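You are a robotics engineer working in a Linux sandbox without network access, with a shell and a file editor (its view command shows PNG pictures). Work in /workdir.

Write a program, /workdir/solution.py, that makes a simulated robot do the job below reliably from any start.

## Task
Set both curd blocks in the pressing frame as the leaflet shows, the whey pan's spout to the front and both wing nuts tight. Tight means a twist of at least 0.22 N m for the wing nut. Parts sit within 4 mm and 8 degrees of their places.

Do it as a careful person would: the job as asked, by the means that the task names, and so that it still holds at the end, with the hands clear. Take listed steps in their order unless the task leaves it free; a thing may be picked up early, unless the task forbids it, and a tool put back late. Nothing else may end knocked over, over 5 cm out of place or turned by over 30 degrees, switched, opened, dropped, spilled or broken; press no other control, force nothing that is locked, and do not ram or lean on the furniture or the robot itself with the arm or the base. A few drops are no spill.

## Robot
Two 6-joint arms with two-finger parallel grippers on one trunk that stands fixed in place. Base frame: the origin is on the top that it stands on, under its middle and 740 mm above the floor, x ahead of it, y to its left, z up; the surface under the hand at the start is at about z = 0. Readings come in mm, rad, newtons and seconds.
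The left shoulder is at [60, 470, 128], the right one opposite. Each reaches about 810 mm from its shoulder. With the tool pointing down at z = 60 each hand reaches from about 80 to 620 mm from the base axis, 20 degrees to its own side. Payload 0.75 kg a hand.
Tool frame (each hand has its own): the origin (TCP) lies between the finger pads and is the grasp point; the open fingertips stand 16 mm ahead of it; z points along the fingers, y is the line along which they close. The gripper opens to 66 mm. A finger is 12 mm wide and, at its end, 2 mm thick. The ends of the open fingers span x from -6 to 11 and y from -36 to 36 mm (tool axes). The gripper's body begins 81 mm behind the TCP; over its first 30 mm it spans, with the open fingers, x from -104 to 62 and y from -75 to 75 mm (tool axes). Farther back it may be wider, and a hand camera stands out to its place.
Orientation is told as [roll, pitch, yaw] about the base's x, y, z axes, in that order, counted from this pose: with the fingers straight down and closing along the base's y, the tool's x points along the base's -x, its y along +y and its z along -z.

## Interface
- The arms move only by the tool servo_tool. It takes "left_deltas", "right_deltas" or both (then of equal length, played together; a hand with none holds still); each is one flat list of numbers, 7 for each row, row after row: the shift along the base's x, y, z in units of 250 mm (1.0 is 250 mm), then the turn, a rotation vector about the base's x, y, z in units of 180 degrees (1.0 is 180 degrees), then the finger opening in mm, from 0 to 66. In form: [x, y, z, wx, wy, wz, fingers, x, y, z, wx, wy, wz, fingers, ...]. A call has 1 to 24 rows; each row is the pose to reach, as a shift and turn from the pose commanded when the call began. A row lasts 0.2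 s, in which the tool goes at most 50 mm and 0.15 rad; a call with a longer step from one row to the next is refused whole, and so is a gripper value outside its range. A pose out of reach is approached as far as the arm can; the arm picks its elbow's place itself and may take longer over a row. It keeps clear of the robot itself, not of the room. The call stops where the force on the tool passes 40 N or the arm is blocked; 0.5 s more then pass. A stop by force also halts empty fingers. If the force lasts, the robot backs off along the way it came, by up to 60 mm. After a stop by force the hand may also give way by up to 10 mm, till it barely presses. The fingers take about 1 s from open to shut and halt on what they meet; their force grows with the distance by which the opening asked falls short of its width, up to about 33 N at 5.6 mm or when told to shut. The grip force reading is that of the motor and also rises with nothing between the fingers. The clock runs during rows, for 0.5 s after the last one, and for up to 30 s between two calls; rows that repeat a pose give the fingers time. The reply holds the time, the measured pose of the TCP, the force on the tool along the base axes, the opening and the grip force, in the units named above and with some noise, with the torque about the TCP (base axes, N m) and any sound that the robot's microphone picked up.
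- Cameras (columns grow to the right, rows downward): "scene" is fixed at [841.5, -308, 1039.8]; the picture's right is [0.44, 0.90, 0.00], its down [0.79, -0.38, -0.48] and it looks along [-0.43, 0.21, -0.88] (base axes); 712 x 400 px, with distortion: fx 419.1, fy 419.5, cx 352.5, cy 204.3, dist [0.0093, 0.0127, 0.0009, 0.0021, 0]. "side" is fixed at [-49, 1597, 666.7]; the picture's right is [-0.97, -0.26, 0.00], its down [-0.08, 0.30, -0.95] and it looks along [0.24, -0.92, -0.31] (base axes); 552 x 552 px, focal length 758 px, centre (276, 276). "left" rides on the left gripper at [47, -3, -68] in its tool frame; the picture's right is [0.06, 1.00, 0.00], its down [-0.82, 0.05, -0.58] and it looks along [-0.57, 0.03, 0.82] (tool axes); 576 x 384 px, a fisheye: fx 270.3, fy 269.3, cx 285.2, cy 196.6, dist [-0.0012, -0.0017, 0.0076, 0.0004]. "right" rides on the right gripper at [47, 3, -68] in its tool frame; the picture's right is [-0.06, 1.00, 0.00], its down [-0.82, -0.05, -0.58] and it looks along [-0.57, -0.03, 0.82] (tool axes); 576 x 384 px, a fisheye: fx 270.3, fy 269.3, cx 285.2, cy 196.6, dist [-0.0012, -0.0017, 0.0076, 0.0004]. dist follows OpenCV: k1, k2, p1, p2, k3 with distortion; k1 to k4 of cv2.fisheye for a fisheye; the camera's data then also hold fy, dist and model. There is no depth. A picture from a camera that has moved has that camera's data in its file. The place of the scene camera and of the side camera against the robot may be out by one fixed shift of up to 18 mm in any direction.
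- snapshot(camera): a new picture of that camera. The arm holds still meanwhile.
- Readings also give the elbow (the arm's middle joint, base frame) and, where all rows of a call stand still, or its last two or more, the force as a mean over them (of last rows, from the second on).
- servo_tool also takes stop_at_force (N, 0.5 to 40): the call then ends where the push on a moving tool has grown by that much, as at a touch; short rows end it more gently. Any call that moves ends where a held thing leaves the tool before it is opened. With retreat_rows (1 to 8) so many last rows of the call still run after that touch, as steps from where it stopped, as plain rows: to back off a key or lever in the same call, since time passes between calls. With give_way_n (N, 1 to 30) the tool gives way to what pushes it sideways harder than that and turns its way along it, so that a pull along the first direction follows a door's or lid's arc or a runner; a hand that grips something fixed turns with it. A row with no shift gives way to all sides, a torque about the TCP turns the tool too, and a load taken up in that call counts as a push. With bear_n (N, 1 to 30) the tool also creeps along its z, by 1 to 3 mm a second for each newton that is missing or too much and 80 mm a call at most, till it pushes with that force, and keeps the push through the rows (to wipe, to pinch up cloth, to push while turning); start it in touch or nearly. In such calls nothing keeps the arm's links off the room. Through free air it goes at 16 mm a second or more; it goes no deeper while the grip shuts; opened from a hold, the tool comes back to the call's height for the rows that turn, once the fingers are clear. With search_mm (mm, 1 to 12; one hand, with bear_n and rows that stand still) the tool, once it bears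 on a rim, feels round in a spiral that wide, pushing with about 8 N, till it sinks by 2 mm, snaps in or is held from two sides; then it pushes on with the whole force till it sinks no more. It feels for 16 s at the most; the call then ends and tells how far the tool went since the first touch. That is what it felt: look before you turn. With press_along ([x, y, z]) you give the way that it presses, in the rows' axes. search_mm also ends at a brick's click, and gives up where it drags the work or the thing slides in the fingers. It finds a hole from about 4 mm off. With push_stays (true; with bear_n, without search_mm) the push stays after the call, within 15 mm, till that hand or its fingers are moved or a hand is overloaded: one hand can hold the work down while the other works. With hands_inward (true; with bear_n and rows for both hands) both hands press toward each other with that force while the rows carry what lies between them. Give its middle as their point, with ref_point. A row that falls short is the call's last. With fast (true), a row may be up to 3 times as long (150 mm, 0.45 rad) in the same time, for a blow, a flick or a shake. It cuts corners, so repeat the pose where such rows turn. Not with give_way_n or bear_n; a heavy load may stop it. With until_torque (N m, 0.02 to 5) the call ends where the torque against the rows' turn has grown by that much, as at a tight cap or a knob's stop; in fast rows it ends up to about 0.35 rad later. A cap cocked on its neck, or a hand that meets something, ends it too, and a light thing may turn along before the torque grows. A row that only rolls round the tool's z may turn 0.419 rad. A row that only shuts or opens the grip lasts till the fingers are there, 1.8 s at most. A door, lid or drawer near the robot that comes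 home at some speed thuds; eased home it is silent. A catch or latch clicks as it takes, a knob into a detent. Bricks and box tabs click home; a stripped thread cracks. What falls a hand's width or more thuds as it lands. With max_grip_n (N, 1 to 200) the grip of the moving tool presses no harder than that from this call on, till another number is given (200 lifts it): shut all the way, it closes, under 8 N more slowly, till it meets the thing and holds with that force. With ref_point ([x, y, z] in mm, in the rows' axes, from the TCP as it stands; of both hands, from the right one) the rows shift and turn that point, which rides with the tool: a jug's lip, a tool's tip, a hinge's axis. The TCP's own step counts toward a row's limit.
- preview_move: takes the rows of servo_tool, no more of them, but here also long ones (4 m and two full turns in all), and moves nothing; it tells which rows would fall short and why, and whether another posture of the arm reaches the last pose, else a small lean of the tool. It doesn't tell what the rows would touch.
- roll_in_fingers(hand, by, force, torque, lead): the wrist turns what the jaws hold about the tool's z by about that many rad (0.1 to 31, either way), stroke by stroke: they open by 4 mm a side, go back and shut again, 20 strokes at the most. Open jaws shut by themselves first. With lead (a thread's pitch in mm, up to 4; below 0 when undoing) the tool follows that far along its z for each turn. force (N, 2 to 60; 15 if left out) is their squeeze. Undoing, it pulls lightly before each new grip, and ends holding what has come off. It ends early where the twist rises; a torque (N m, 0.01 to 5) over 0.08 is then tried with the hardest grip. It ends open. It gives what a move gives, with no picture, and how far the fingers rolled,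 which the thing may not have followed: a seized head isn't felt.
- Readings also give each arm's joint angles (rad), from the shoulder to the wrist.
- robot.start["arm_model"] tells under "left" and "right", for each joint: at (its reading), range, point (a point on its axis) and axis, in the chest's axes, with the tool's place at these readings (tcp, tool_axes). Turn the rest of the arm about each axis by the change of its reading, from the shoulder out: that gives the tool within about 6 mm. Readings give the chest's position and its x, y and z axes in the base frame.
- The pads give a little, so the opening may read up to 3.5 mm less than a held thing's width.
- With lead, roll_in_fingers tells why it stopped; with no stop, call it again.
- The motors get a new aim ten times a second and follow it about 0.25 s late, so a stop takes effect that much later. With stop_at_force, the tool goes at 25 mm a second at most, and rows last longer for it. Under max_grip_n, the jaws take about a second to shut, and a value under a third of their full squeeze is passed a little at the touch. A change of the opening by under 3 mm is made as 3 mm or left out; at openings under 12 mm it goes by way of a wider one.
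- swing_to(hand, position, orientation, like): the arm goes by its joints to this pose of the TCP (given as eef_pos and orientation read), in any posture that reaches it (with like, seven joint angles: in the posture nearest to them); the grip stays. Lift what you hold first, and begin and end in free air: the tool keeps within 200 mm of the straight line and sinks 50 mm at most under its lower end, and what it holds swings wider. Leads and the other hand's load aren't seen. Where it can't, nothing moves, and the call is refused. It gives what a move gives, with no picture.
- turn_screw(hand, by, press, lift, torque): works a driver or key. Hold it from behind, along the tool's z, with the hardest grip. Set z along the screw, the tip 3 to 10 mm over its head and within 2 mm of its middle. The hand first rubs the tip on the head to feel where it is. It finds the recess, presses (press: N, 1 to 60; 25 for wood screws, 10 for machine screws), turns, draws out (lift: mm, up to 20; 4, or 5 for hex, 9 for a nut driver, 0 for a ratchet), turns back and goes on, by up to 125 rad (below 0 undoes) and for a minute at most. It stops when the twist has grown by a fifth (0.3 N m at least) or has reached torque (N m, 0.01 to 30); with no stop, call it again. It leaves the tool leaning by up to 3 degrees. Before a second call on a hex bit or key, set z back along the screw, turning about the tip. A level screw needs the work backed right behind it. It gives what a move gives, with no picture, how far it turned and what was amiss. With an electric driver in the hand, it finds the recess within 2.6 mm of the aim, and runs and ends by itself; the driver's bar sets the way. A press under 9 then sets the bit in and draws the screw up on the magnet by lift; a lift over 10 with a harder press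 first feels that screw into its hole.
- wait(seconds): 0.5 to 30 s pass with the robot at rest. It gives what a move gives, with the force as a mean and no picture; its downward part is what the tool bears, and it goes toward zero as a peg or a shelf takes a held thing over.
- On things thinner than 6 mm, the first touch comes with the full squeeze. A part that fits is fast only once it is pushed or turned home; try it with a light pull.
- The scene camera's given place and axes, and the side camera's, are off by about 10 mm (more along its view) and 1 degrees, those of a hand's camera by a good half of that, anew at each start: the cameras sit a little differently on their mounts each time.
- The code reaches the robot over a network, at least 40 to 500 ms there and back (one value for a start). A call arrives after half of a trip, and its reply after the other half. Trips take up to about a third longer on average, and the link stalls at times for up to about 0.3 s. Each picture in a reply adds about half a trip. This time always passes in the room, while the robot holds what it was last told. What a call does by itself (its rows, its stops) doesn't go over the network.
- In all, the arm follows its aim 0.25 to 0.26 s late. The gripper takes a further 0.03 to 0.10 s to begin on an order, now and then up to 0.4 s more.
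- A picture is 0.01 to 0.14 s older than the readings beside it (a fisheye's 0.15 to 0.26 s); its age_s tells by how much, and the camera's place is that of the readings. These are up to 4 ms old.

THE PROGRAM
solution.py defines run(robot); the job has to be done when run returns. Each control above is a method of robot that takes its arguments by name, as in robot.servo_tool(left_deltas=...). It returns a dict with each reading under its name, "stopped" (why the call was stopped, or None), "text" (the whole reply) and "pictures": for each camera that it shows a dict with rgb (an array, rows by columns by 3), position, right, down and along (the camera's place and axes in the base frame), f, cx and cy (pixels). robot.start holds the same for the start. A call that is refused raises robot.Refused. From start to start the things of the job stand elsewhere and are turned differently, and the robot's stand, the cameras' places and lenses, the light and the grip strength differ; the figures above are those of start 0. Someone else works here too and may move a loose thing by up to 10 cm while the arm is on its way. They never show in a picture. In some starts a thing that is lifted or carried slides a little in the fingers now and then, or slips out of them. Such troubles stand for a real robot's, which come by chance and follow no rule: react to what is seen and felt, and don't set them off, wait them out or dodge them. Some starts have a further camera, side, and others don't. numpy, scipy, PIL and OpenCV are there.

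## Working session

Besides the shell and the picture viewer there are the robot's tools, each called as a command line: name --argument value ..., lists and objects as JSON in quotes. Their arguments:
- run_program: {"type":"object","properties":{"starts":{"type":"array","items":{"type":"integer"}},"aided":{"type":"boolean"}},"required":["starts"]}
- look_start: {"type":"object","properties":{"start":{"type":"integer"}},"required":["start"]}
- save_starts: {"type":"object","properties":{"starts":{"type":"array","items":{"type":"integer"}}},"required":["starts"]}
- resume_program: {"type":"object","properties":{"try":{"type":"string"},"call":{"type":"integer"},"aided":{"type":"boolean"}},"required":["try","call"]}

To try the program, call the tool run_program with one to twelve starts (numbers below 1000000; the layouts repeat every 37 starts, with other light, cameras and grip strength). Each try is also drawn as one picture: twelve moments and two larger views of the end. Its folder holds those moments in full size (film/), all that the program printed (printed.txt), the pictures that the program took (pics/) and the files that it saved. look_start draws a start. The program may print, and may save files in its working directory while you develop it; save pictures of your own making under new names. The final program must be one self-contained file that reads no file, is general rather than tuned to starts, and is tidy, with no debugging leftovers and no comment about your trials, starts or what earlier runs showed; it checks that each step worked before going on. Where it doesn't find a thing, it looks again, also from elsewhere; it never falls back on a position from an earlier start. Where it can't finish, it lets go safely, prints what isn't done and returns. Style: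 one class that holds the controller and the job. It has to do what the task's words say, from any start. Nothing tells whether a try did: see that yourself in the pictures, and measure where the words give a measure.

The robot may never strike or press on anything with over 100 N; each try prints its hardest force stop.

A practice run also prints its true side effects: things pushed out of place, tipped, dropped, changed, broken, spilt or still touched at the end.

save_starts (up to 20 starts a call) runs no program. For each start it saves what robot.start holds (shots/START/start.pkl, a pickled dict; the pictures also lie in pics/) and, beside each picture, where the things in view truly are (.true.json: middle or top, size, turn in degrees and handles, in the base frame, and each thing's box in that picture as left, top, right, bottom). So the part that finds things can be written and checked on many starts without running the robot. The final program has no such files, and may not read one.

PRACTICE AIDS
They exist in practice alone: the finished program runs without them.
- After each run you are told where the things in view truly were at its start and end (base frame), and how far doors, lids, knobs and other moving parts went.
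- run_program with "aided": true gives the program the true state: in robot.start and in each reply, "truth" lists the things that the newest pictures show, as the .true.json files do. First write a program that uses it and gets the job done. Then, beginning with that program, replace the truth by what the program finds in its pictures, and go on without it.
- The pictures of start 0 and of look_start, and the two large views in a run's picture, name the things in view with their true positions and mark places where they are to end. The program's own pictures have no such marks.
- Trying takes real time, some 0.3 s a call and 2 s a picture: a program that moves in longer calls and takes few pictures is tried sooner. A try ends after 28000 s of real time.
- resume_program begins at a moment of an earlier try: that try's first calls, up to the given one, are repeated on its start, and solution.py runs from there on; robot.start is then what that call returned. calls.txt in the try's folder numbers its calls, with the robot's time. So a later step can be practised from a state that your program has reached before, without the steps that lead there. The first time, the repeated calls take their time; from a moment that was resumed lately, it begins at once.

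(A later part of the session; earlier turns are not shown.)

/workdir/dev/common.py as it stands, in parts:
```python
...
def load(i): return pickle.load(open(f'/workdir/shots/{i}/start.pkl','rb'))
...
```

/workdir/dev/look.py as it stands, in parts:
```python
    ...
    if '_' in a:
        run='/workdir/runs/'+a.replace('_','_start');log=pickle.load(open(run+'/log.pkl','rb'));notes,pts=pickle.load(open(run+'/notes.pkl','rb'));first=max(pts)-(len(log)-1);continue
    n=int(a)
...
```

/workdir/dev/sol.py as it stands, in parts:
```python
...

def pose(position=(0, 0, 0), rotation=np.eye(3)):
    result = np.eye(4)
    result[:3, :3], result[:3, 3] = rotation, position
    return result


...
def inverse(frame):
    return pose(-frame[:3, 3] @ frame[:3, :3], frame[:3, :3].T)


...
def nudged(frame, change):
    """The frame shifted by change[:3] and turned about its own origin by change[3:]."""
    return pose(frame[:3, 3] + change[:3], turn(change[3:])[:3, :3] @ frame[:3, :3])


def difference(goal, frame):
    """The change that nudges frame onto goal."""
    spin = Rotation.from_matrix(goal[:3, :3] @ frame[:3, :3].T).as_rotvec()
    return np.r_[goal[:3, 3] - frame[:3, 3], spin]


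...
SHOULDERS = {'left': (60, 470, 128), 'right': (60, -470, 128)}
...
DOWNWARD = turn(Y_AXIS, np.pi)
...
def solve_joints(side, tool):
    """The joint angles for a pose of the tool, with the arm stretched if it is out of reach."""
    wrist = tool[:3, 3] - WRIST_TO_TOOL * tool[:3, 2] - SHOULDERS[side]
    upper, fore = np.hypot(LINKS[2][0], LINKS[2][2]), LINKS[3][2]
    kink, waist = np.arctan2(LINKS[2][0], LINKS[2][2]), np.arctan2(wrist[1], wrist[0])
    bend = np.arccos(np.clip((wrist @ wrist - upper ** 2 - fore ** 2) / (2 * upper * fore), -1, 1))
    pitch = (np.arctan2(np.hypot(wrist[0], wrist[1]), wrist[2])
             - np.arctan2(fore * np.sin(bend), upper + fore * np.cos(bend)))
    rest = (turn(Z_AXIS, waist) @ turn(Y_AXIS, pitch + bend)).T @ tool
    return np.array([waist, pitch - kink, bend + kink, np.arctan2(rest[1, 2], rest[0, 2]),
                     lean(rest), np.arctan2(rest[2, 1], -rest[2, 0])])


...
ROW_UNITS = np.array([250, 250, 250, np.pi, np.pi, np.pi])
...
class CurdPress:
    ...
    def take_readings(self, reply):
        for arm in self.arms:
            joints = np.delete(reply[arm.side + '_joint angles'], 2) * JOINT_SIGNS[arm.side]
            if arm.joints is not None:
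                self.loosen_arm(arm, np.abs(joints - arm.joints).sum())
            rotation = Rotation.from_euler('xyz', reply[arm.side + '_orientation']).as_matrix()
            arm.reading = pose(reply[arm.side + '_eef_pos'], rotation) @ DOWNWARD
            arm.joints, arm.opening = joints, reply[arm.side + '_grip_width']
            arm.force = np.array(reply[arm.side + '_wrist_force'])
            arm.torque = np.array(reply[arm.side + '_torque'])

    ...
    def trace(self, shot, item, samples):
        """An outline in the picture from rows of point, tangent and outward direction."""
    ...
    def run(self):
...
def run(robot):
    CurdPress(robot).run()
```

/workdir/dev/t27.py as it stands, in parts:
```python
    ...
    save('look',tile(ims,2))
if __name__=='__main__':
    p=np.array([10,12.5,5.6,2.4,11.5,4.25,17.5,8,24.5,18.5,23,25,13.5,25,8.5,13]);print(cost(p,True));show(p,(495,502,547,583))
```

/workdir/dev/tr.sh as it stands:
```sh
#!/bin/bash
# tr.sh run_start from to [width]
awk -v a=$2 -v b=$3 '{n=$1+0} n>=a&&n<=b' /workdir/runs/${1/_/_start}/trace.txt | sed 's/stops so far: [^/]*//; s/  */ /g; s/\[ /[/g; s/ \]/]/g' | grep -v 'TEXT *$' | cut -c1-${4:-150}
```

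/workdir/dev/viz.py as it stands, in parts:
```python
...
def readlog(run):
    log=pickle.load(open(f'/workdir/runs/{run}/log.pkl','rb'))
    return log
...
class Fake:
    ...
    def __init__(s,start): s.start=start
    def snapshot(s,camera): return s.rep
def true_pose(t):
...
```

```bash
cd /workdir/dev; export OPENBLAS_NUM_THREADS=1; ./tr.sh 019_1 60 100 140 | cut -d'|' -f1 | cut -c1-125 | head -40; ./tr.sh 019_1 200 222 140 | cut -d'|' -f1 | grep -v glide; ./tr.sh 019_31 0 30 140;  ./tr.sh 019_4 0 32 140
```

```text
 60 glide err [-1.3 -0.9 -1.1] [0.1 -0.2 -0.] F [-6.3 9.6 -2.5] w 2.5 
 61 look l pan sup 0.87 rel [-1.7 -1.9 12.3] lean 0.6 yaw -0.1 inhand [-2.3 -0. -2.1] [-1.8 1.6 0.5] 
 62 glide err [0. -0. -2.] [-0.1 -0.1 -0.1] F [-7.4 9.6 -2.9] w 2.5 
 63 look l pan sup 0.87 rel [-0.9 -1.6 11.5] lean 0.1 yaw -0.1 inhand [-2.2 -0. -2.2] [-1.7 1.5 0.4] 
 64 glide err [2. -0.8 8.5] [-0.3 -0.4 -0.2] F [-1.5 2.4 -3.5] w 2.5 
 65 look l pan sup 0.86 rel [1.4 -2.5 22.1] lean 0.6 yaw -0.2 inhand [-2.2 -0. -2.2] [-1.7 1.6 0.4] 
 66 glide err [2.6 -1.5 8.8] [-0.7 -0.6 -0.] F [5.9 -9.3 -0.4] w 2.5 
 67 look l pan sup 0.85 rel [1.9 -3.3 21.9] lean 1.0 yaw -0.0 inhand [-2.2 -0.1 -2.2] [-1.6 1.6 0.4] 
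 68 glide err [2. -0.7 7.7] [-0.5 -0.5 0.] F [1.8 -0.5 -3.6] w 2.5 
 69 look l pan sup 0.88 rel [1.4 -2.4 21.] lean 0.8 yaw -0.0 inhand [-2.2 -0.1 -2.2] [-1.6 1.7 0.4] 
 70 glide err [0.4 1.3 -4.8] [0.5 0.3 -0.1] F [-7.7 9.7 -2.] w 2.5 
 71 look l pan sup 0.84 rel [-0.6 0.3 8.7] lean 0.6 yaw -0.1 inhand [-2.2 -0. -2.3] [-1.6 1.6 0.4] 
 72 glide err [0.8 1. -2.] [0.3 0.1 -0.] F [6.4 -7.6 -2.9] w 2.5 
 73 look l pan sup 0.86 rel [-0.3 -0.2 11.7] lean 0.2 yaw -0.0 inhand [-2.2 -0.1 -2.2] [-1.6 1.7 0.4] 
 74 glide err [2.1 -0.8 6.6] [-0.4 -0.5 -0.1] F [5.7 -7.7 -0.8] w 2.5 
 75 look l pan sup 0.82 rel [1.7 -2.2 9.6] lean 0.6 yaw -0.2 inhand [-2.2 -0.1 -2.2] [-1.6 1.6 0.3] 
 76 glide err [2.2 -0.1 4.] [-0.4 -0.5 0.1] F [8.7 -10.9 -0.5] w 2.5 
 77 look l pan sup 0.87 rel [1.6 -1.4 7.2] lean 0.6 yaw -0.4 inhand [-2.2 0. -1.5] [-2.1 1.9 0.] 
 78 glide err [1.3 -1.7 8.1] [-0.5 -0.4 0.1] F [-1.7 1.7 -4.4] w 2.5 
 79 look l pan sup 0.82 rel [0.4 -3.8 22.5] lean 1.2 yaw 0.2 inhand [-2.1 0.1 -1.6] [-1.9 2.3 0.] 
 80 glide err [-0.5 1. -2.1] [0.2 0.4 0.] F [-2.2 2.9 -0.8] w 2.5 
 81 look l pan sup 0.83 rel [-1.3 -0.3 12.2] lean 0.2 yaw 0.2 inhand [-2. 0. -1.6] [-1.6 2.6 0.1] 
 82 glide err [0.9 0. 2.] [-0.2 -0.1 0.1] F [-8.3 10.4 -2.9] w 2.5 
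 83 look l pan sup 0.83 rel [0.1 -1.7 15.6] lean 0.3 yaw 0.1 inhand [-2. 0. -1.6] [-1.4 2.7 0.1] 
 84 glide err [1.3 0. 2.7] [-0.3 -0.2 0.1] F [-2.6 2.7 -1.5] w 2.5 
 85 look l pan sup 0.85 rel [0.5 -1.8 16.2] lean 0.5 yaw 0.1 inhand [-1.9 0. -1.6] [-1.3 2.8 0.1] 
 86 glide err [1.1 0.2 1.7] [-0.2 -0.1 0.] F [-8.3 9.6 -3.1] w 2.5 
 87 look l pan sup 0.90 rel [0.4 -1.6 15.] lean 0.4 yaw 0.2 inhand [-1.8 -0.1 -1.8] [-1. 2.6 0.1] 
 88 glide err [1.6 -0.1 2.3] [-0.1 -0.5 0.2] F [7.8 -11.1 -1.] w 2.5 
 89 look l pan sup 0.88 rel [0.6 -1.8 15.5] lean 0.6 yaw 0.2 inhand [-1.8 -0.1 -1.7] [-0.9 2.7 0.] 
 90 glide err [-0.2 -0.1 -1.2] [0. -0. 0.1] F [-2.7 4.2 -1.3] w 2.5 
 91 look l pan sup 0.85 rel [-1.1 -1.5 12.6] lean 0.1 yaw 0.1 inhand [-1.8 -0.2 -1.5] [-0.8 2.9 0.] 
 92 glide err [1.1 0.6 -2.5] [0.2 0.1 -0.] F [2.4 -2.1 1.7] w 2.5 
 93 look l pan sup 0.88 rel [0.1 -0.9 1.6] lean 2.8 yaw -0.2 inhand [-1.2 0.1 -0.7] [-2.3 5.4 0.3] 
 94 glide err [1.6 0.6 3.4] [-0.1 -0.1 -0.2] F [-4.1 6.5 1.8] w 2.5 
 95 glide err [2.1 0.6 -1.7] [-0.1 -0.1 -0.] F [4.1 -5.3 6.4] w 2.7 
 96 glide err [0.7 1.9 0.5] [0.2 0.2 0.3] F [1.4 -0.4 -2.7] w 2.5 
 97 fingers 17 -> 16.6 F [7.1 -10.9 -0.8]
 98 glide err [-0.8 0.2 -10.1] [1.1 0.5 -0.3] F [-1.1 -0.1 -3.9] w 16.6 
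 99 look l pan sup 0.83 rel [-0.4 -0.3 -0.2] lean 0.1 yaw 0.3 
 200 look l guide sup 0.91 rel [-4.1 -1. 15.6] lean 0.4 yaw -0.0 inhand [4.4 -0.2 4.7] [1. 19.6 0.2] 
 202 look l guide sup 0.91 rel [-2.5 -2.7 13.7] lean 0.9 yaw 0.2 inhand [4.4 -0.2 4.6] [0.9 19.6 0.2] 
 204 look l guide sup 0.91 rel [-1.6 -3.1 13.7] lean 1.0 yaw -0.2 inhand [4.4 -0.2 4.6] [0.9 19.6 0.2] 
204 put failed guide
204 PUT [-23.1 16.4 -2.2 2.9]
204 put failed guide
204 PUT [-23.1 16.4 -2.2 2.9]
204 put failed guide
204 PUT [-23.1 16.4 -2.2 2.9]
 208 look l guide sup 0.96 rel [-0.3 2.3 283.5] lean 0.9 yaw -0.4 inhand [-0.1 0.1 0.1] [-0.2 0.5 -0.1] 
 211 look l guide sup 0.99 rel [1.6 0.1 12.9] lean 0.6 yaw 0.2 inhand [-0. 0.1 0.2] [-0.2 0.6 -0.2] 
 213 look l guide sup 0.96 rel [0.9 -0.6 3.2] lean 0.4 yaw 0.2 inhand [-0. 0.1 0.2] [-0.3 0.5 -0.2] 
 215 look l guide sup 0.96 rel [0. -0.5 0.3] lean 0.2 yaw 0.2 inhand [-0. 0. 0.2] [-0.3 0.5 -0.2] 
 216 fingers 25.6 -> 26.0 F [-0.2 0.7 0.7]
 218 look l guide sup 0.89 rel [-0. -0.4 -0.1] lean 0.0 yaw 0.3 
218 TAKE guide right tilt 8 cost 0.3 [170.3 89.7 -0.1]
 222 look r guide sup 0.92 rel [-197.3 131.4 -25.7] lean 0.6 yaw 45.0 
 7 look r | 
 9 look r | mo39 cu95 cu100 sp94 sp82 nu75
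 11 look r | le82 mo82 cu98 cu90 fo68 sp90 nu76
11 refound follower [133.5 -200.5 0.] -> [136.1 -200.1 0.] lean 0
 13 look r | le51 mo100 cu100 cu94 fo100 fo91 sp93 nu94
 15 look r | le97 ba97 mo86 mo100 cu88 cu94 fo97 fo93 sp100 nu80
 19 look l | le75 ba98 fo3 fo4
 21 look l | le3 ba0 pa0
21 refound bar [488.5 207.9 -0.] -> [516.9 163.4 0.] lean 0
 23 look l | le62 ba15 pa77 pa11
23 refound bar [519.4 162. 0.] -> [493.5 205.2 -0.] lean 0
23 refound pad [379. 254.1 -0.] -> [8.9 57.4 0.] lean 0
 25 look l | le51 ba0 gu7 mo4 mo2 cu18 cu3 fo15 fo14 sp0 pa0 nu0 nu3
25 refound follower [147.2 -202.2 0.] -> [153.5 -188.2 -0.] lean 0
25 refound follower [233.7 -107.3 0.] -> [241.2 -90.2 -0.] lean 0
25 refound pad [364.9 301.6 0.] -> [380.2 331.9 0.] lean 0
25 refound mould [436.3 -77. -0.] -> [442.7 -51.3 -0.] lean 0
 27 look l | fr39 le100 ba99 gu94 mo5 mo100 cu78 pa9 pa9
27 refound frame [356. -63.6 -0.] -> [349.5 -84.1 -0.] lean 0
27 refound mould [444. -63.1 -0.] -> [441.7 -85.4 0.] lean 0
27 refound pad [382.6 317.9 -0.] -> [374.8 300.5 0.] lean 0
27 refound pad [21.6 65.4 -0.] -> [13.5 71.4 0.] lean 0
 30 look r | fr89 mo86 cu67 cu67 nu84
 7 look r | 
 9 look r | cu94 fo97 nu100
 11 look r | mo99 cu98 cu97 fo97 sp85
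 13 look r | mo99 mo100 cu95 fo97 sp80 sp95 nu73 nu65
 15 look r | cu97 cu100 fo97 nu84 nu84
 19 look l | fr95 le79 fo91 sp96 nu100 nu100
 21 look l | fr97 pa68 gu100 pa100
 23 look l | fr100 le96 pa72 gu96 pa100 pa95
 25 look l | fr73 le71 pa61 ba100 gu87 mo91 mo92 cu88 cu87 fo100 fo97 sp82 sp100 pa95 nu83 nu91
 27 look l | fr68 le89 pa73 ba100 gu96 mo100 cu78 cu100 fo100 sp94 pa100
27 frame [374.1 59.1] -0
27 CHECKPOINT pan
27 TAKE pan left tilt 8 cost 1.5 [264.4 313.2 0.]
 30 look l pan sup 0.61 rel [-111. 252.9 -20.2] lean 0.1 yaw 6.4 | pa61 gu100 pa86
 32 look l pan sup 0.59 rel [-110.4 252.9 -20.2] lean 0.0 yaw 6.4 | pa59 gu100
```

```bash
cd /workdir/dev; export OPENBLAS_NUM_THREADS=1; cat > t30.py <<'E'
# joint-level replay of aims: lead after each call and motion
from viz import *
import sys
def replay(run):
    log=readlog(run.replace('_','_start'));aim={};out=[];q={}
    for n,(name,kw,rep) in enumerate(log):
        if name=='snapshot': continue
        for side in SHOULDERS:
            rd=pose(rep[side+'_eef_pos'],Rotation.from_euler('xyz',rep[side+'_orientation']).as_matrix())@DOWNWARD;qq=solve_joints(side,rd)
            if name=='swing_to' and kw['hand']==side: aim[side]=pose(kw['position'],Rotation.from_euler('xyz',kw['orientation']).as_matrix())@DOWNWARD
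            if side+'_deltas' in kw and side in aim:
                R=np.reshape(kw[side+'_deltas'],(-1,7));rows=np.array([solve_joints(side,nudged(aim[side],r[:6]*ROW_UNITS)) for r in R]);a0=solve_joints(side,aim[side])
                aim[side]=nudged(aim[side],R[-1,:6]*ROW_UNITS)
                out.append(Record(n=n,side=side,q0=q[side],q=qq,a0=a0,rows=rows,w=rep[side+'_grip_width'],F=np.array(rep[side+'_wrist_force']),clock=rep['clock']))
                if rep['stopped'] or 'out of reach' in rep['text']: del aim[side]
            q[side]=qq
    return out
if __name__=='__main__':
    np.set_printoptions(precision=1,suppress=True,linewidth=200,sign=' ',floatmode='fixed')
    f=lambda v:' '.join('%6.1f'%x for x in v*1e3)
    for r in replay(sys.argv[1]):
        if int(sys.argv[2])<=r.n<=int(sys.argv[3]): J=[0,1,2,4];print(r.n,'%2d'%len(r.rows),'cmdlead',f((r.rows[-1]-r.q0)[J]),'| moved',f((r.q-r.q0)[J]),'| lead',f((r.rows[-1]-r.q)[J]))
    print(r.q)
E
python t30.py 019_1 36 98; ./tr.sh 019_1 100 135 140 | cut -d'|' -f1 | cut -c1-125 | grep -v glide
```

```text
37 24 cmdlead  -88.8  376.3 -1290.4  461.1 | moved  -87.0  381.3 -1264.2  458.3 | lead   -1.8   -5.0  -26.2    2.8
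38  2 cmdlead   -1.8   -5.0  -26.2    2.8 | moved   -0.5    0.9   -2.4   -0.6 | lead   -1.3   -5.9  -23.8    3.4
40 20 cmdlead   -3.5  294.7   14.7   38.9 | moved   -2.0  302.0   44.0   23.8 | lead   -1.4   -7.3  -29.3   15.1
42  4 cmdlead    2.7  -68.4    3.4  -20.4 | moved    0.8  -16.4   22.9  -27.7 | lead    1.9  -52.0  -19.5    7.3
44  7 cmdlead   -6.3    6.8  -28.2   12.2 | moved   -3.3   13.2  -10.1    5.6 | lead   -3.0   -6.4  -18.1    6.7
46  4 cmdlead    3.8  -46.1  -10.6    1.7 | moved    0.4   -1.2  -12.3    9.4 | lead    3.4  -44.9    1.7   -7.7
48  7 cmdlead    3.3  -53.9    3.4   -7.0 | moved    1.2   -5.8   31.7  -23.3 | lead    2.1  -48.0  -28.3   16.4
50  4 cmdlead    1.9  -17.5  -41.0   22.8 | moved    0.4    0.4  -12.7    9.9 | lead    1.4  -17.8  -28.3   12.9
52  4 cmdlead   -1.8    3.1  -21.3   13.7 | moved    0.3    8.3   -1.2    5.0 | lead   -2.1   -5.1  -20.1    8.7
54  4 cmdlead   -6.9  -85.2   42.3  -47.3 | moved   -3.8  -25.0   48.1  -46.7 | lead   -3.1  -60.1   -5.8   -0.5
56  8 cmdlead    3.9  -56.5   15.4  -25.0 | moved    1.9   -0.4    5.8  -14.0 | lead    2.0  -56.2    9.5  -11.0
58  7 cmdlead   -7.4  -86.9   68.6  -61.6 | moved   -4.9  -26.9   53.7  -45.7 | lead   -2.5  -60.1   14.9  -15.9
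60  4 cmdlead   -6.3    4.3  -59.5   52.8 | moved   -6.8    9.5  -32.4   41.6 | lead    0.5   -5.2  -27.1   11.2
62  4 cmdlead    9.0    1.9  -40.5   22.3 | moved    5.6    5.8   -7.1    5.6 | lead    3.4   -3.9  -33.4   16.7
64  4 cmdlead    3.8  -53.3  -32.1   17.8 | moved    2.0    2.1  -38.3   29.7 | lead    1.8  -55.4    6.2  -11.9
66  7 cmdlead    1.9  -53.2   11.0  -16.0 | moved    0.9   -1.0    2.8   -7.4 | lead    1.0  -52.2    8.2   -8.6
68  7 cmdlead    1.2  -45.6    6.2   -6.2 | moved   -0.0   -0.2    3.9    1.1 | lead    1.2  -45.4    2.3   -7.3
70  7 cmdlead    1.3    1.3    3.1   -6.9 | moved   -0.1   16.1    7.4    0.0 | lead    1.4  -14.8   -4.3   -6.9
72  4 cmdlead    1.1  -65.2   -3.9   -7.6 | moved    0.1   -4.5   -0.8   -0.5 | lead    1.0  -60.8   -3.1   -7.1
74  8 cmdlead    1.0  -59.4   23.4  -36.5 | moved   -0.3   -4.1   14.5  -25.3 | lead    1.3  -55.3    9.0  -11.3
76  7 cmdlead    1.4  -55.9    9.7  -11.2 | moved    1.1   -4.9   18.1  -14.0 | lead    0.3  -51.0   -8.4    2.8
78  7 cmdlead   -7.9  -58.2  -45.8   35.4 | moved   -5.4   -2.7  -43.5   41.3 | lead   -2.6  -55.5   -2.4   -5.9
80  7 cmdlead    2.5    5.6  -10.0   12.6 | moved    1.2   18.3   -1.7   11.9 | lead    1.2  -12.7   -8.3    0.7
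82  4 cmdlead    1.0   -1.8  -44.5   18.0 | moved   -0.2    8.5  -27.5   15.8 | lead    1.1  -10.3  -17.1    2.2
84  4 cmdlead    1.2  -23.3  -13.1    2.9 | moved    0.7    1.3   -4.8    2.3 | lead    0.5  -24.6   -8.3    0.7
86  4 cmdlead    0.9   -8.5  -15.4    6.2 | moved    0.7    6.1   -8.3    7.1 | lead    0.1  -14.5   -7.1   -1.0
88  4 cmdlead    2.1  -53.4   -9.6    2.2 | moved   -0.3    0.8   -3.3    1.1 | lead    2.5  -54.2   -6.4    1.1
90  4 cmdlead    2.6   -2.3  -16.3   14.6 | moved   -0.1    7.2   -2.3    4.7 | lead    2.7   -9.5  -14.0    9.8
92  8 cmdlead    2.7   -3.8    9.4  -22.4 | moved    2.5   13.2   12.0  -18.4 | lead    0.2  -17.0   -2.5   -4.0
94  4 cmdlead  -21.3   16.0  -76.8   47.2 | moved  -15.8   26.3  -66.8   51.7 | lead   -5.5  -10.2  -10.0   -4.6
95  4 cmdlead   -5.3  -10.2    2.8  -10.4 | moved    0.5    3.9    9.2  -12.0 | lead   -5.8  -14.1   -6.5    1.6
96  4 cmdlead   -5.8  -60.1   -6.5    7.9 | moved   -0.5   -7.1    5.7    6.7 | lead   -5.3  -53.0  -12.2    1.2
97  2 cmdlead   -5.3  -53.0  -12.2    1.2 | moved   -2.6   -6.1    4.8   -3.0 | lead   -2.7  -46.9  -17.0    4.2
98 11 cmdlead   -1.3  -91.4  -34.8   39.2 | moved   -1.6  -31.8  -35.9   47.5 | lead    0.3  -59.7    1.1   -8.3
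[ 0.0 -0.5  1.8 -0.0  1.8  0.0]
 102 look l guide sup 0.99 rel [54.9 280. -24.5] lean 0.3 yaw -11.6 
 104 look l guide sup 0.94 rel [55.1 280. -24.5] lean 0.3 yaw -11.4 
 106 fingers 0 -> 10.9 F [0.7 -1.3 5.2]
 108 look l guide sup 0.97 rel [55.1 280.2 4.] lean 0.1 yaw -11.6 inhand [-0.4 0.1 0.5] [0.2 0.2 0.1] 
108 PUT [-21.2 15.7 -4.9 4.1]
 112 look l guide sup 0.96 rel [0.1 -7.3 222.6] lean 13.7 yaw -5.2 inhand [-0.3 0.1 0.5] [0.3 -0. 0.1] 
 114 look l guide sup 0.96 rel [-2.5 -0.8 29.6] lean 0.1 yaw -0.0 inhand [-0.3 0.1 0.5] [0.2 0.1 0.] 
 116 look l guide sup 0.94 rel [-3. 0.1 17.4] lean 0.1 yaw -0.2 inhand [-0.3 0.1 0.5] [0.2 0. 0.] 
 118 look l guide sup 0.93 rel [-3. 0.7 17.1] lean 0.1 yaw 0.0 inhand [-0.4 0.1 0.5] [0.2 0. 0.] 
 120 look l guide sup 0.94 rel [-3.7 0.1 18.6] lean 0.3 yaw -0.0 inhand [-0.4 0.1 0.5] [0.2 0. 0.] 
 122 look l guide sup 0.94 rel [-3.5 -0. 18.6] lean 0.3 yaw -0.0 inhand [-0.4 0.1 0.6] [0.2 0. 0.] 
 124 look l guide sup 0.94 rel [-3. -0.5 18.6] lean 0.2 yaw 0.0 inhand [-0.4 0.1 0.5] [0.2 0. 0.] 
 126 look l guide sup 0.93 rel [-3.6 0.5 16.2] lean 0.5 yaw 0.0 inhand [-0.4 0.1 0.6] [0.2 0. 0.] 
 128 look l guide sup 0.91 rel [-3.2 -0.8 16.5] lean 0.4 yaw -0.1 inhand [-0.4 0.1 0.6] [0.2 0. 0.] 
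 130 look l guide sup 0.94 rel [-2.5 -1.2 13.2] lean 2.4 yaw 0.3 inhand [0.3 -0.2 1.2] [1. 2.4 0.3] 
 132 look l guide sup 0.94 rel [-2.7 -2.9 13.9] lean 0.7 yaw 0.1 inhand [0.3 -0.2 1.3] [1. 2.6 0.4] 
 134 look l guide sup 0.96 rel [-3.7 -0.3 19.] lean 0.4 yaw 0.3 inhand [0.3 -0.2 1.2] [1.1 2.6 0.4] 
```

```bash
cd /workdir/dev; export OPENBLAS_NUM_THREADS=1; python t30.py 019_1 113 127;  ./tr.sh 019_1 114 124 140 | cut -d'|' -f1 | cut -c1-125; grep TAKE ../runs/019_start1/trace.txt; cat > t31.py <<'E'
# per move statistics
import sys,glob,re
for d in sorted(glob.glob('/workdir/runs/'+sys.argv[1]+'*'),key=lambda d:int(d.split('start')[1])):
    L=open(d+'/trace.txt').read().split('\n');out=[];cur=None
    def flush(n):
        if cur: out.append('%s%s%s%s(%s):%d%s'%('~'*cur['relay'],cur['k'][:2],cur['a'][0].upper(),cur['t'] if cur['t']!='0' else '',cur['c'],n-cur['n'],cur['f']))
    for l in L:
        m=re.match(r'(\d+) TAKE (\w+) (\w+) tilt (\d+) cost ([\d.]+)',l)
        if m: flush(int(m[1]));cur=dict(n=int(m[1]),k=m[2],a=m[3],t=m[4],c=m[5],relay='relay' in l,f='')
        m=re.match(r'(\d+) CHECKPOINT (tighten|end)',l)
        if m: flush(int(m[1]));cur=None
        if cur:
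            for key,ch in(('take failed','T'),('put failed','P'),('not seated','S'),('LOST','L'),('not caught','C'),('passed its limit','F'),('out of reach','R')):
                if key in l and ch not in cur['f'][-1:]: cur['f']+=ch
        if re.match(r'\d+ tight',l): out.append('TIGHT')
    print(d.split('start')[1]+':',' '.join(out))
E
python t31.py 019
```

```text
113 19 cmdlead   13.3  140.7  310.1 -181.0 | moved   10.1  155.1  304.7 -173.8 | lead    3.2  -14.4    5.4   -7.2
115  7 cmdlead    3.6   -9.6   30.1  -33.8 | moved   -0.4    3.5   34.5  -33.8 | lead    4.0  -13.0   -4.4    0.1
117  4 cmdlead    4.5  -10.7  -14.5    7.8 | moved    0.8   -0.5    1.4    0.6 | lead    3.7  -10.3  -15.8    7.2
119  4 cmdlead    3.7   -7.6  -20.7    9.6 | moved   -0.0    2.3  -10.1    9.8 | lead    3.7   -9.9  -10.7   -0.2
121  4 cmdlead    3.8   -8.6  -11.8   -5.2 | moved    0.3    0.9   -1.6    0.6 | lead    3.5   -9.5  -10.2   -5.8
123  4 cmdlead    3.7   -8.0  -11.7   -5.0 | moved    0.3    3.3   -6.5    1.7 | lead    3.5  -11.3   -5.1   -6.7
125  4 cmdlead    3.4  -11.6    4.1   -6.8 | moved    0.5    1.2    5.2   -0.8 | lead    2.9  -12.8   -1.0   -6.1
127  4 cmdlead    2.8  -31.4   -9.9   -6.1 | moved   -0.1    1.9   -4.5   -1.3 | lead    3.0  -33.3   -5.4   -4.8
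[ 0.0 -0.5  1.8 -0.0  1.8  0.0]
 114 look l guide sup 0.96 rel [-2.5 -0.8 29.6] lean 0.1 yaw -0.0 inhand [-0.3 0.1 0.5] [0.2 0.1 0.] 
 115 glide err [-1. -0. -0.6] [0.1 0. -0.2] F [0.9 -2.8 0.8] w 10.9 
 116 look l guide sup 0.94 rel [-3. 0.1 17.4] lean 0.1 yaw -0.2 inhand [-0.3 0.1 0.5] [0.2 0. 0.] 
 117 glide err [-1. 0.7 -0.6] [0.1 0. -0.] F [-4.6 6.4 -1.1] w 10.9 
 118 look l guide sup 0.93 rel [-3. 0.7 17.1] lean 0.1 yaw 0.0 inhand [-0.4 0.1 0.5] [0.2 0. 0.] 
 119 glide err [-1.4 0.5 0.9] [0.1 0.2 -0.] F [-2.9 3.3 0.1] w 10.9 
 120 look l guide sup 0.94 rel [-3.7 0.1 18.6] lean 0.3 yaw -0.0 inhand [-0.4 0.1 0.5] [0.2 0. 0.] 
 121 glide err [-1.1 0.3 0.8] [0.1 0.1 -0.] F [-3.1 6.6 -0.8] w 10.9 
 122 look l guide sup 0.94 rel [-3.5 -0. 18.6] lean 0.3 yaw -0.0 inhand [-0.4 0.1 0.6] [0.2 0. 0.] 
 123 glide err [-0.7 -0.5 1.] [-0.1 0.1 0.] F [-3.6 7. -0.5] w 10.9 
 124 look l guide sup 0.94 rel [-3. -0.5 18.6] lean 0.2 yaw 0.0 inhand [-0.4 0.1 0.5] [0.2 0. 0.] 
27 TAKE pan left tilt 16 cost 1.8  [271.5 135.6  -0. ]
99 TAKE guide left tilt 24 cost 1.0  [420.6 239.9  -0. ]
218 TAKE guide right tilt 8 cost 0.3  [170.3  89.7  -0.1]
242 TAKE mould right tilt 16 cost 0.3  [ 406.4 -469.5    0. ]
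264 TAKE mould right tilt 0 cost 0.1  [ 325.9 -337.6    0. ]
291 TAKE curd right tilt 16 cost 1.5  [ 495.4 -234.8   -0. ]
315 TAKE curd right tilt 0 cost 1.0  [ 409.5 -376.6   -0. ]
338 TAKE curd right tilt 8 cost 3.3  [372.7 -85.   29.3]
1: paL16(1.8):72 guL24(1.0):119P guR8(0.3):24 moR16(0.3):22 moR(0.1):27 cuR16(1.5):24 cuR(1.0):23S cuR8(3.3):58T
2: paL16(1.9):35 guL16(1.0):33 moR8(0.3):30 moR8(0.1):23 cuR16(1.6):28S cuR16(1.6):30 cuR(2.8):15T cuR8(1.3):26T cuR8(1.3):26T cuR8(1.3):26T cuR8(1.3):56T
3: paL8(1.3):36 guL(0.1):23 moR32(1.0):6T moR32(1.1):33 moR32(1.2):36 ~cuR(0.0):25PL ~cuR(0.0):29 cuL(1.0):25S cuR32(2.7):31P cuL(1.0):29S cuL(2.9):15T cuL8(1.5):22T cuL8(1.6):4T
4: paL8(1.5):38 guL(0.1):49 moR32(0.8):35 moR32(1.1):35 ~cuR(0.0):23 cuL(1.0):23 cuR16(2.0):26 foL(0.4):32S foL(0.4):63L
5: paL8(1.3):34 guL(0.1):31 moR32(1.1):25 moR(1.1):30 ~cuR(0.0):26 cuL(1.0):30 cuR8(1.9):40S cuL8(3.2):13T cuL8(3.1):8T cuL8(3.1):8T cuL8(3.2):8T cuL8(3.1):10T cuL8(3.1):10T cuL8(3.1):11T
6: paL16(2.0):27 guR8(0.6):47 moR16(0.3):23 moR8(0.1):24 cuR16(1.6):21 cuR(1.0):26S ~cuR40(3.5):8T cuR24(4.0):10T cuR16(3.5):55T
7: paL16(1.9):34 guL24(1.1):111 moR8(0.2):28 moR8(0.1):26 cuR16(1.6):24S cuR16(1.6):24 cuR8(3.1):66T
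8: paL8(1.2):12L paL8(1.2):28 guL(0.1):53 moL24(0.8):37 moR32(1.1):39 ~cuR(0.0):28 cuL(1.0):31 cuR16(2.0):38 foL16(0.9):39 foR32(1.3):31 spL8(0.3):46L spL16(0.5):55T
9: paR16(1.5):26 guL16(1.3):117P guR24(0.9):27 moR8(0.1):26 moR(0.1):24 cuR(1.0):22 cuR(1.0):21 foR(0.4):32 foR(0.4):21 spR(0.1):21 spR(0.1):22 paL16(0.4):27 paL32(1.3):36 baL24(1.1):35 nuR(0.1):32 TIGHT nuR(1.2):49R
14: ~paL24(2.3):22 paR8(1.3):25 guL24(1.0):128P guR(0.1):32 moR8(0.3):22 moR8(0.1):24 cuR16(1.6):20 cuR(1.0):22 foR16(0.7):23 foR(0.4):22 spR16(0.3):38P spR16(0.3):20 spR(0.1):23 paL16(0.7):36 paL32(1.3):34 baL32(1.3):28 nuR(0.1):203FCPL
17: paL8(1.3):43 ~guR16(1.6):27 guL(0.1):66 moR32(1.0):8T moR32(1.0):25 moR32(1.3):37 ~cuR(0.0):22 cuL(1.0):28 cuR16(2.0):28 foL(0.4):36S foL(0.4):35 foR8(1.3):28S foL8(0.8):40S foL8(1.1):32S foL24(0.9):69L
31: 
```

```bash
cd /workdir/dev; export OPENBLAS_NUM_THREADS=1; cat > t32.py <<'E'
from viz import *
import sys
run='/workdir/runs/'+sys.argv[1].replace('_','_start');notes,pts=pickle.load(open(run+'/notes.pkl','rb'))
for n in map(int,sys.argv[3:]):
    P=notes[n]['poses'];F=P[0][1];s=str(n)+' frame %s %s'%(F[:3,3],np.degrees(difference(F,np.eye(4))[3:]))
    for k,T in P+[('tool',notes[n]['tool'])]:
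        if k in sys.argv[2].split(','): d=difference(inverse(F)@T,np.eye(4));s+=' %s %s %s'%(k,d[:3],np.degrees(d[3:]) if k!='tool' else '')
    print(s)
E
python t32.py 019_1 pan,guide,tool 99 112 114 116 118 120 122;  python look.py 019_1 116 130 019_14 130 019_9 100 s=1 cols=2
```

```text
99 frame [367.54 -39.49   0.12] [0.08 0.02 0.  ] pan [-0.4  -0.29 19.8 ] [0.08 0.1  0.3 ] guide [ 53.03 279.42  -0.48] [ -0.02   0.21 168.73] tool [36.52 -4.54 78.91] 
112 frame [367.12 -39.51   0.11] [0.08 0.03 0.05] pan [-0.47 -0.31 19.78] [0.08 0.11 0.33] guide [  0.12  -7.9  246.41] [-11.94  16.86 173.95] tool [-10.49  -2.45 270.8 ] 
114 frame [367.15 -39.55   0.13] [0.06 0.04 0.02] pan [-0.56 -0.74 19.28] [0.16 0.16 0.42] guide [-2.95 -1.65 52.91] [  -0.32    0.38 -179.61] tool [-10.23  -1.96  79.01] 
116 frame [367.13 -39.52   0.13] [0.05 0.04 0.02] pan [-0.59 -0.85 19.21] [0.22 0.2  0.45] guide [-3.53 -0.86 40.66] [  -0.37    0.53 -179.73] tool [-10.8   -1.21  66.76] 
118 frame [367.12 -39.51   0.14] [0.04 0.04 0.01] pan [-0.6  -0.91 19.19] [0.28 0.21 0.48] guide [-3.58 -0.38 40.32] [  -0.43    0.61 -179.52] tool [-10.83  -0.79  66.42] 
120 frame [367.12 -39.47   0.14] [0.03 0.04 0.01] pan [-0.61 -0.92 19.2 ] [0.31 0.22 0.48] guide [-4.2  -0.96 41.82] [  -0.83    0.66 -179.52] tool [-11.34  -1.38  67.95] 
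122 frame [367.12 -39.45   0.14] [0.03 0.04 0.01] pan [-0.62 -0.96 19.22] [0.34 0.25 0.5 ] guide [-4.   -1.13 41.79] [  -0.81    0.62 -179.52] tool [-11.15  -1.54  67.91] Traceback (most recent call last):
  File "/workdir/dev/look.py", line 9, in <module>
    name,kw,rep=log[n-first];im=unpack(rep)['pictures'][kw['camera']]['rgb']
                                                        ~~^^^^^^^^^^
KeyError: 'camera'
```

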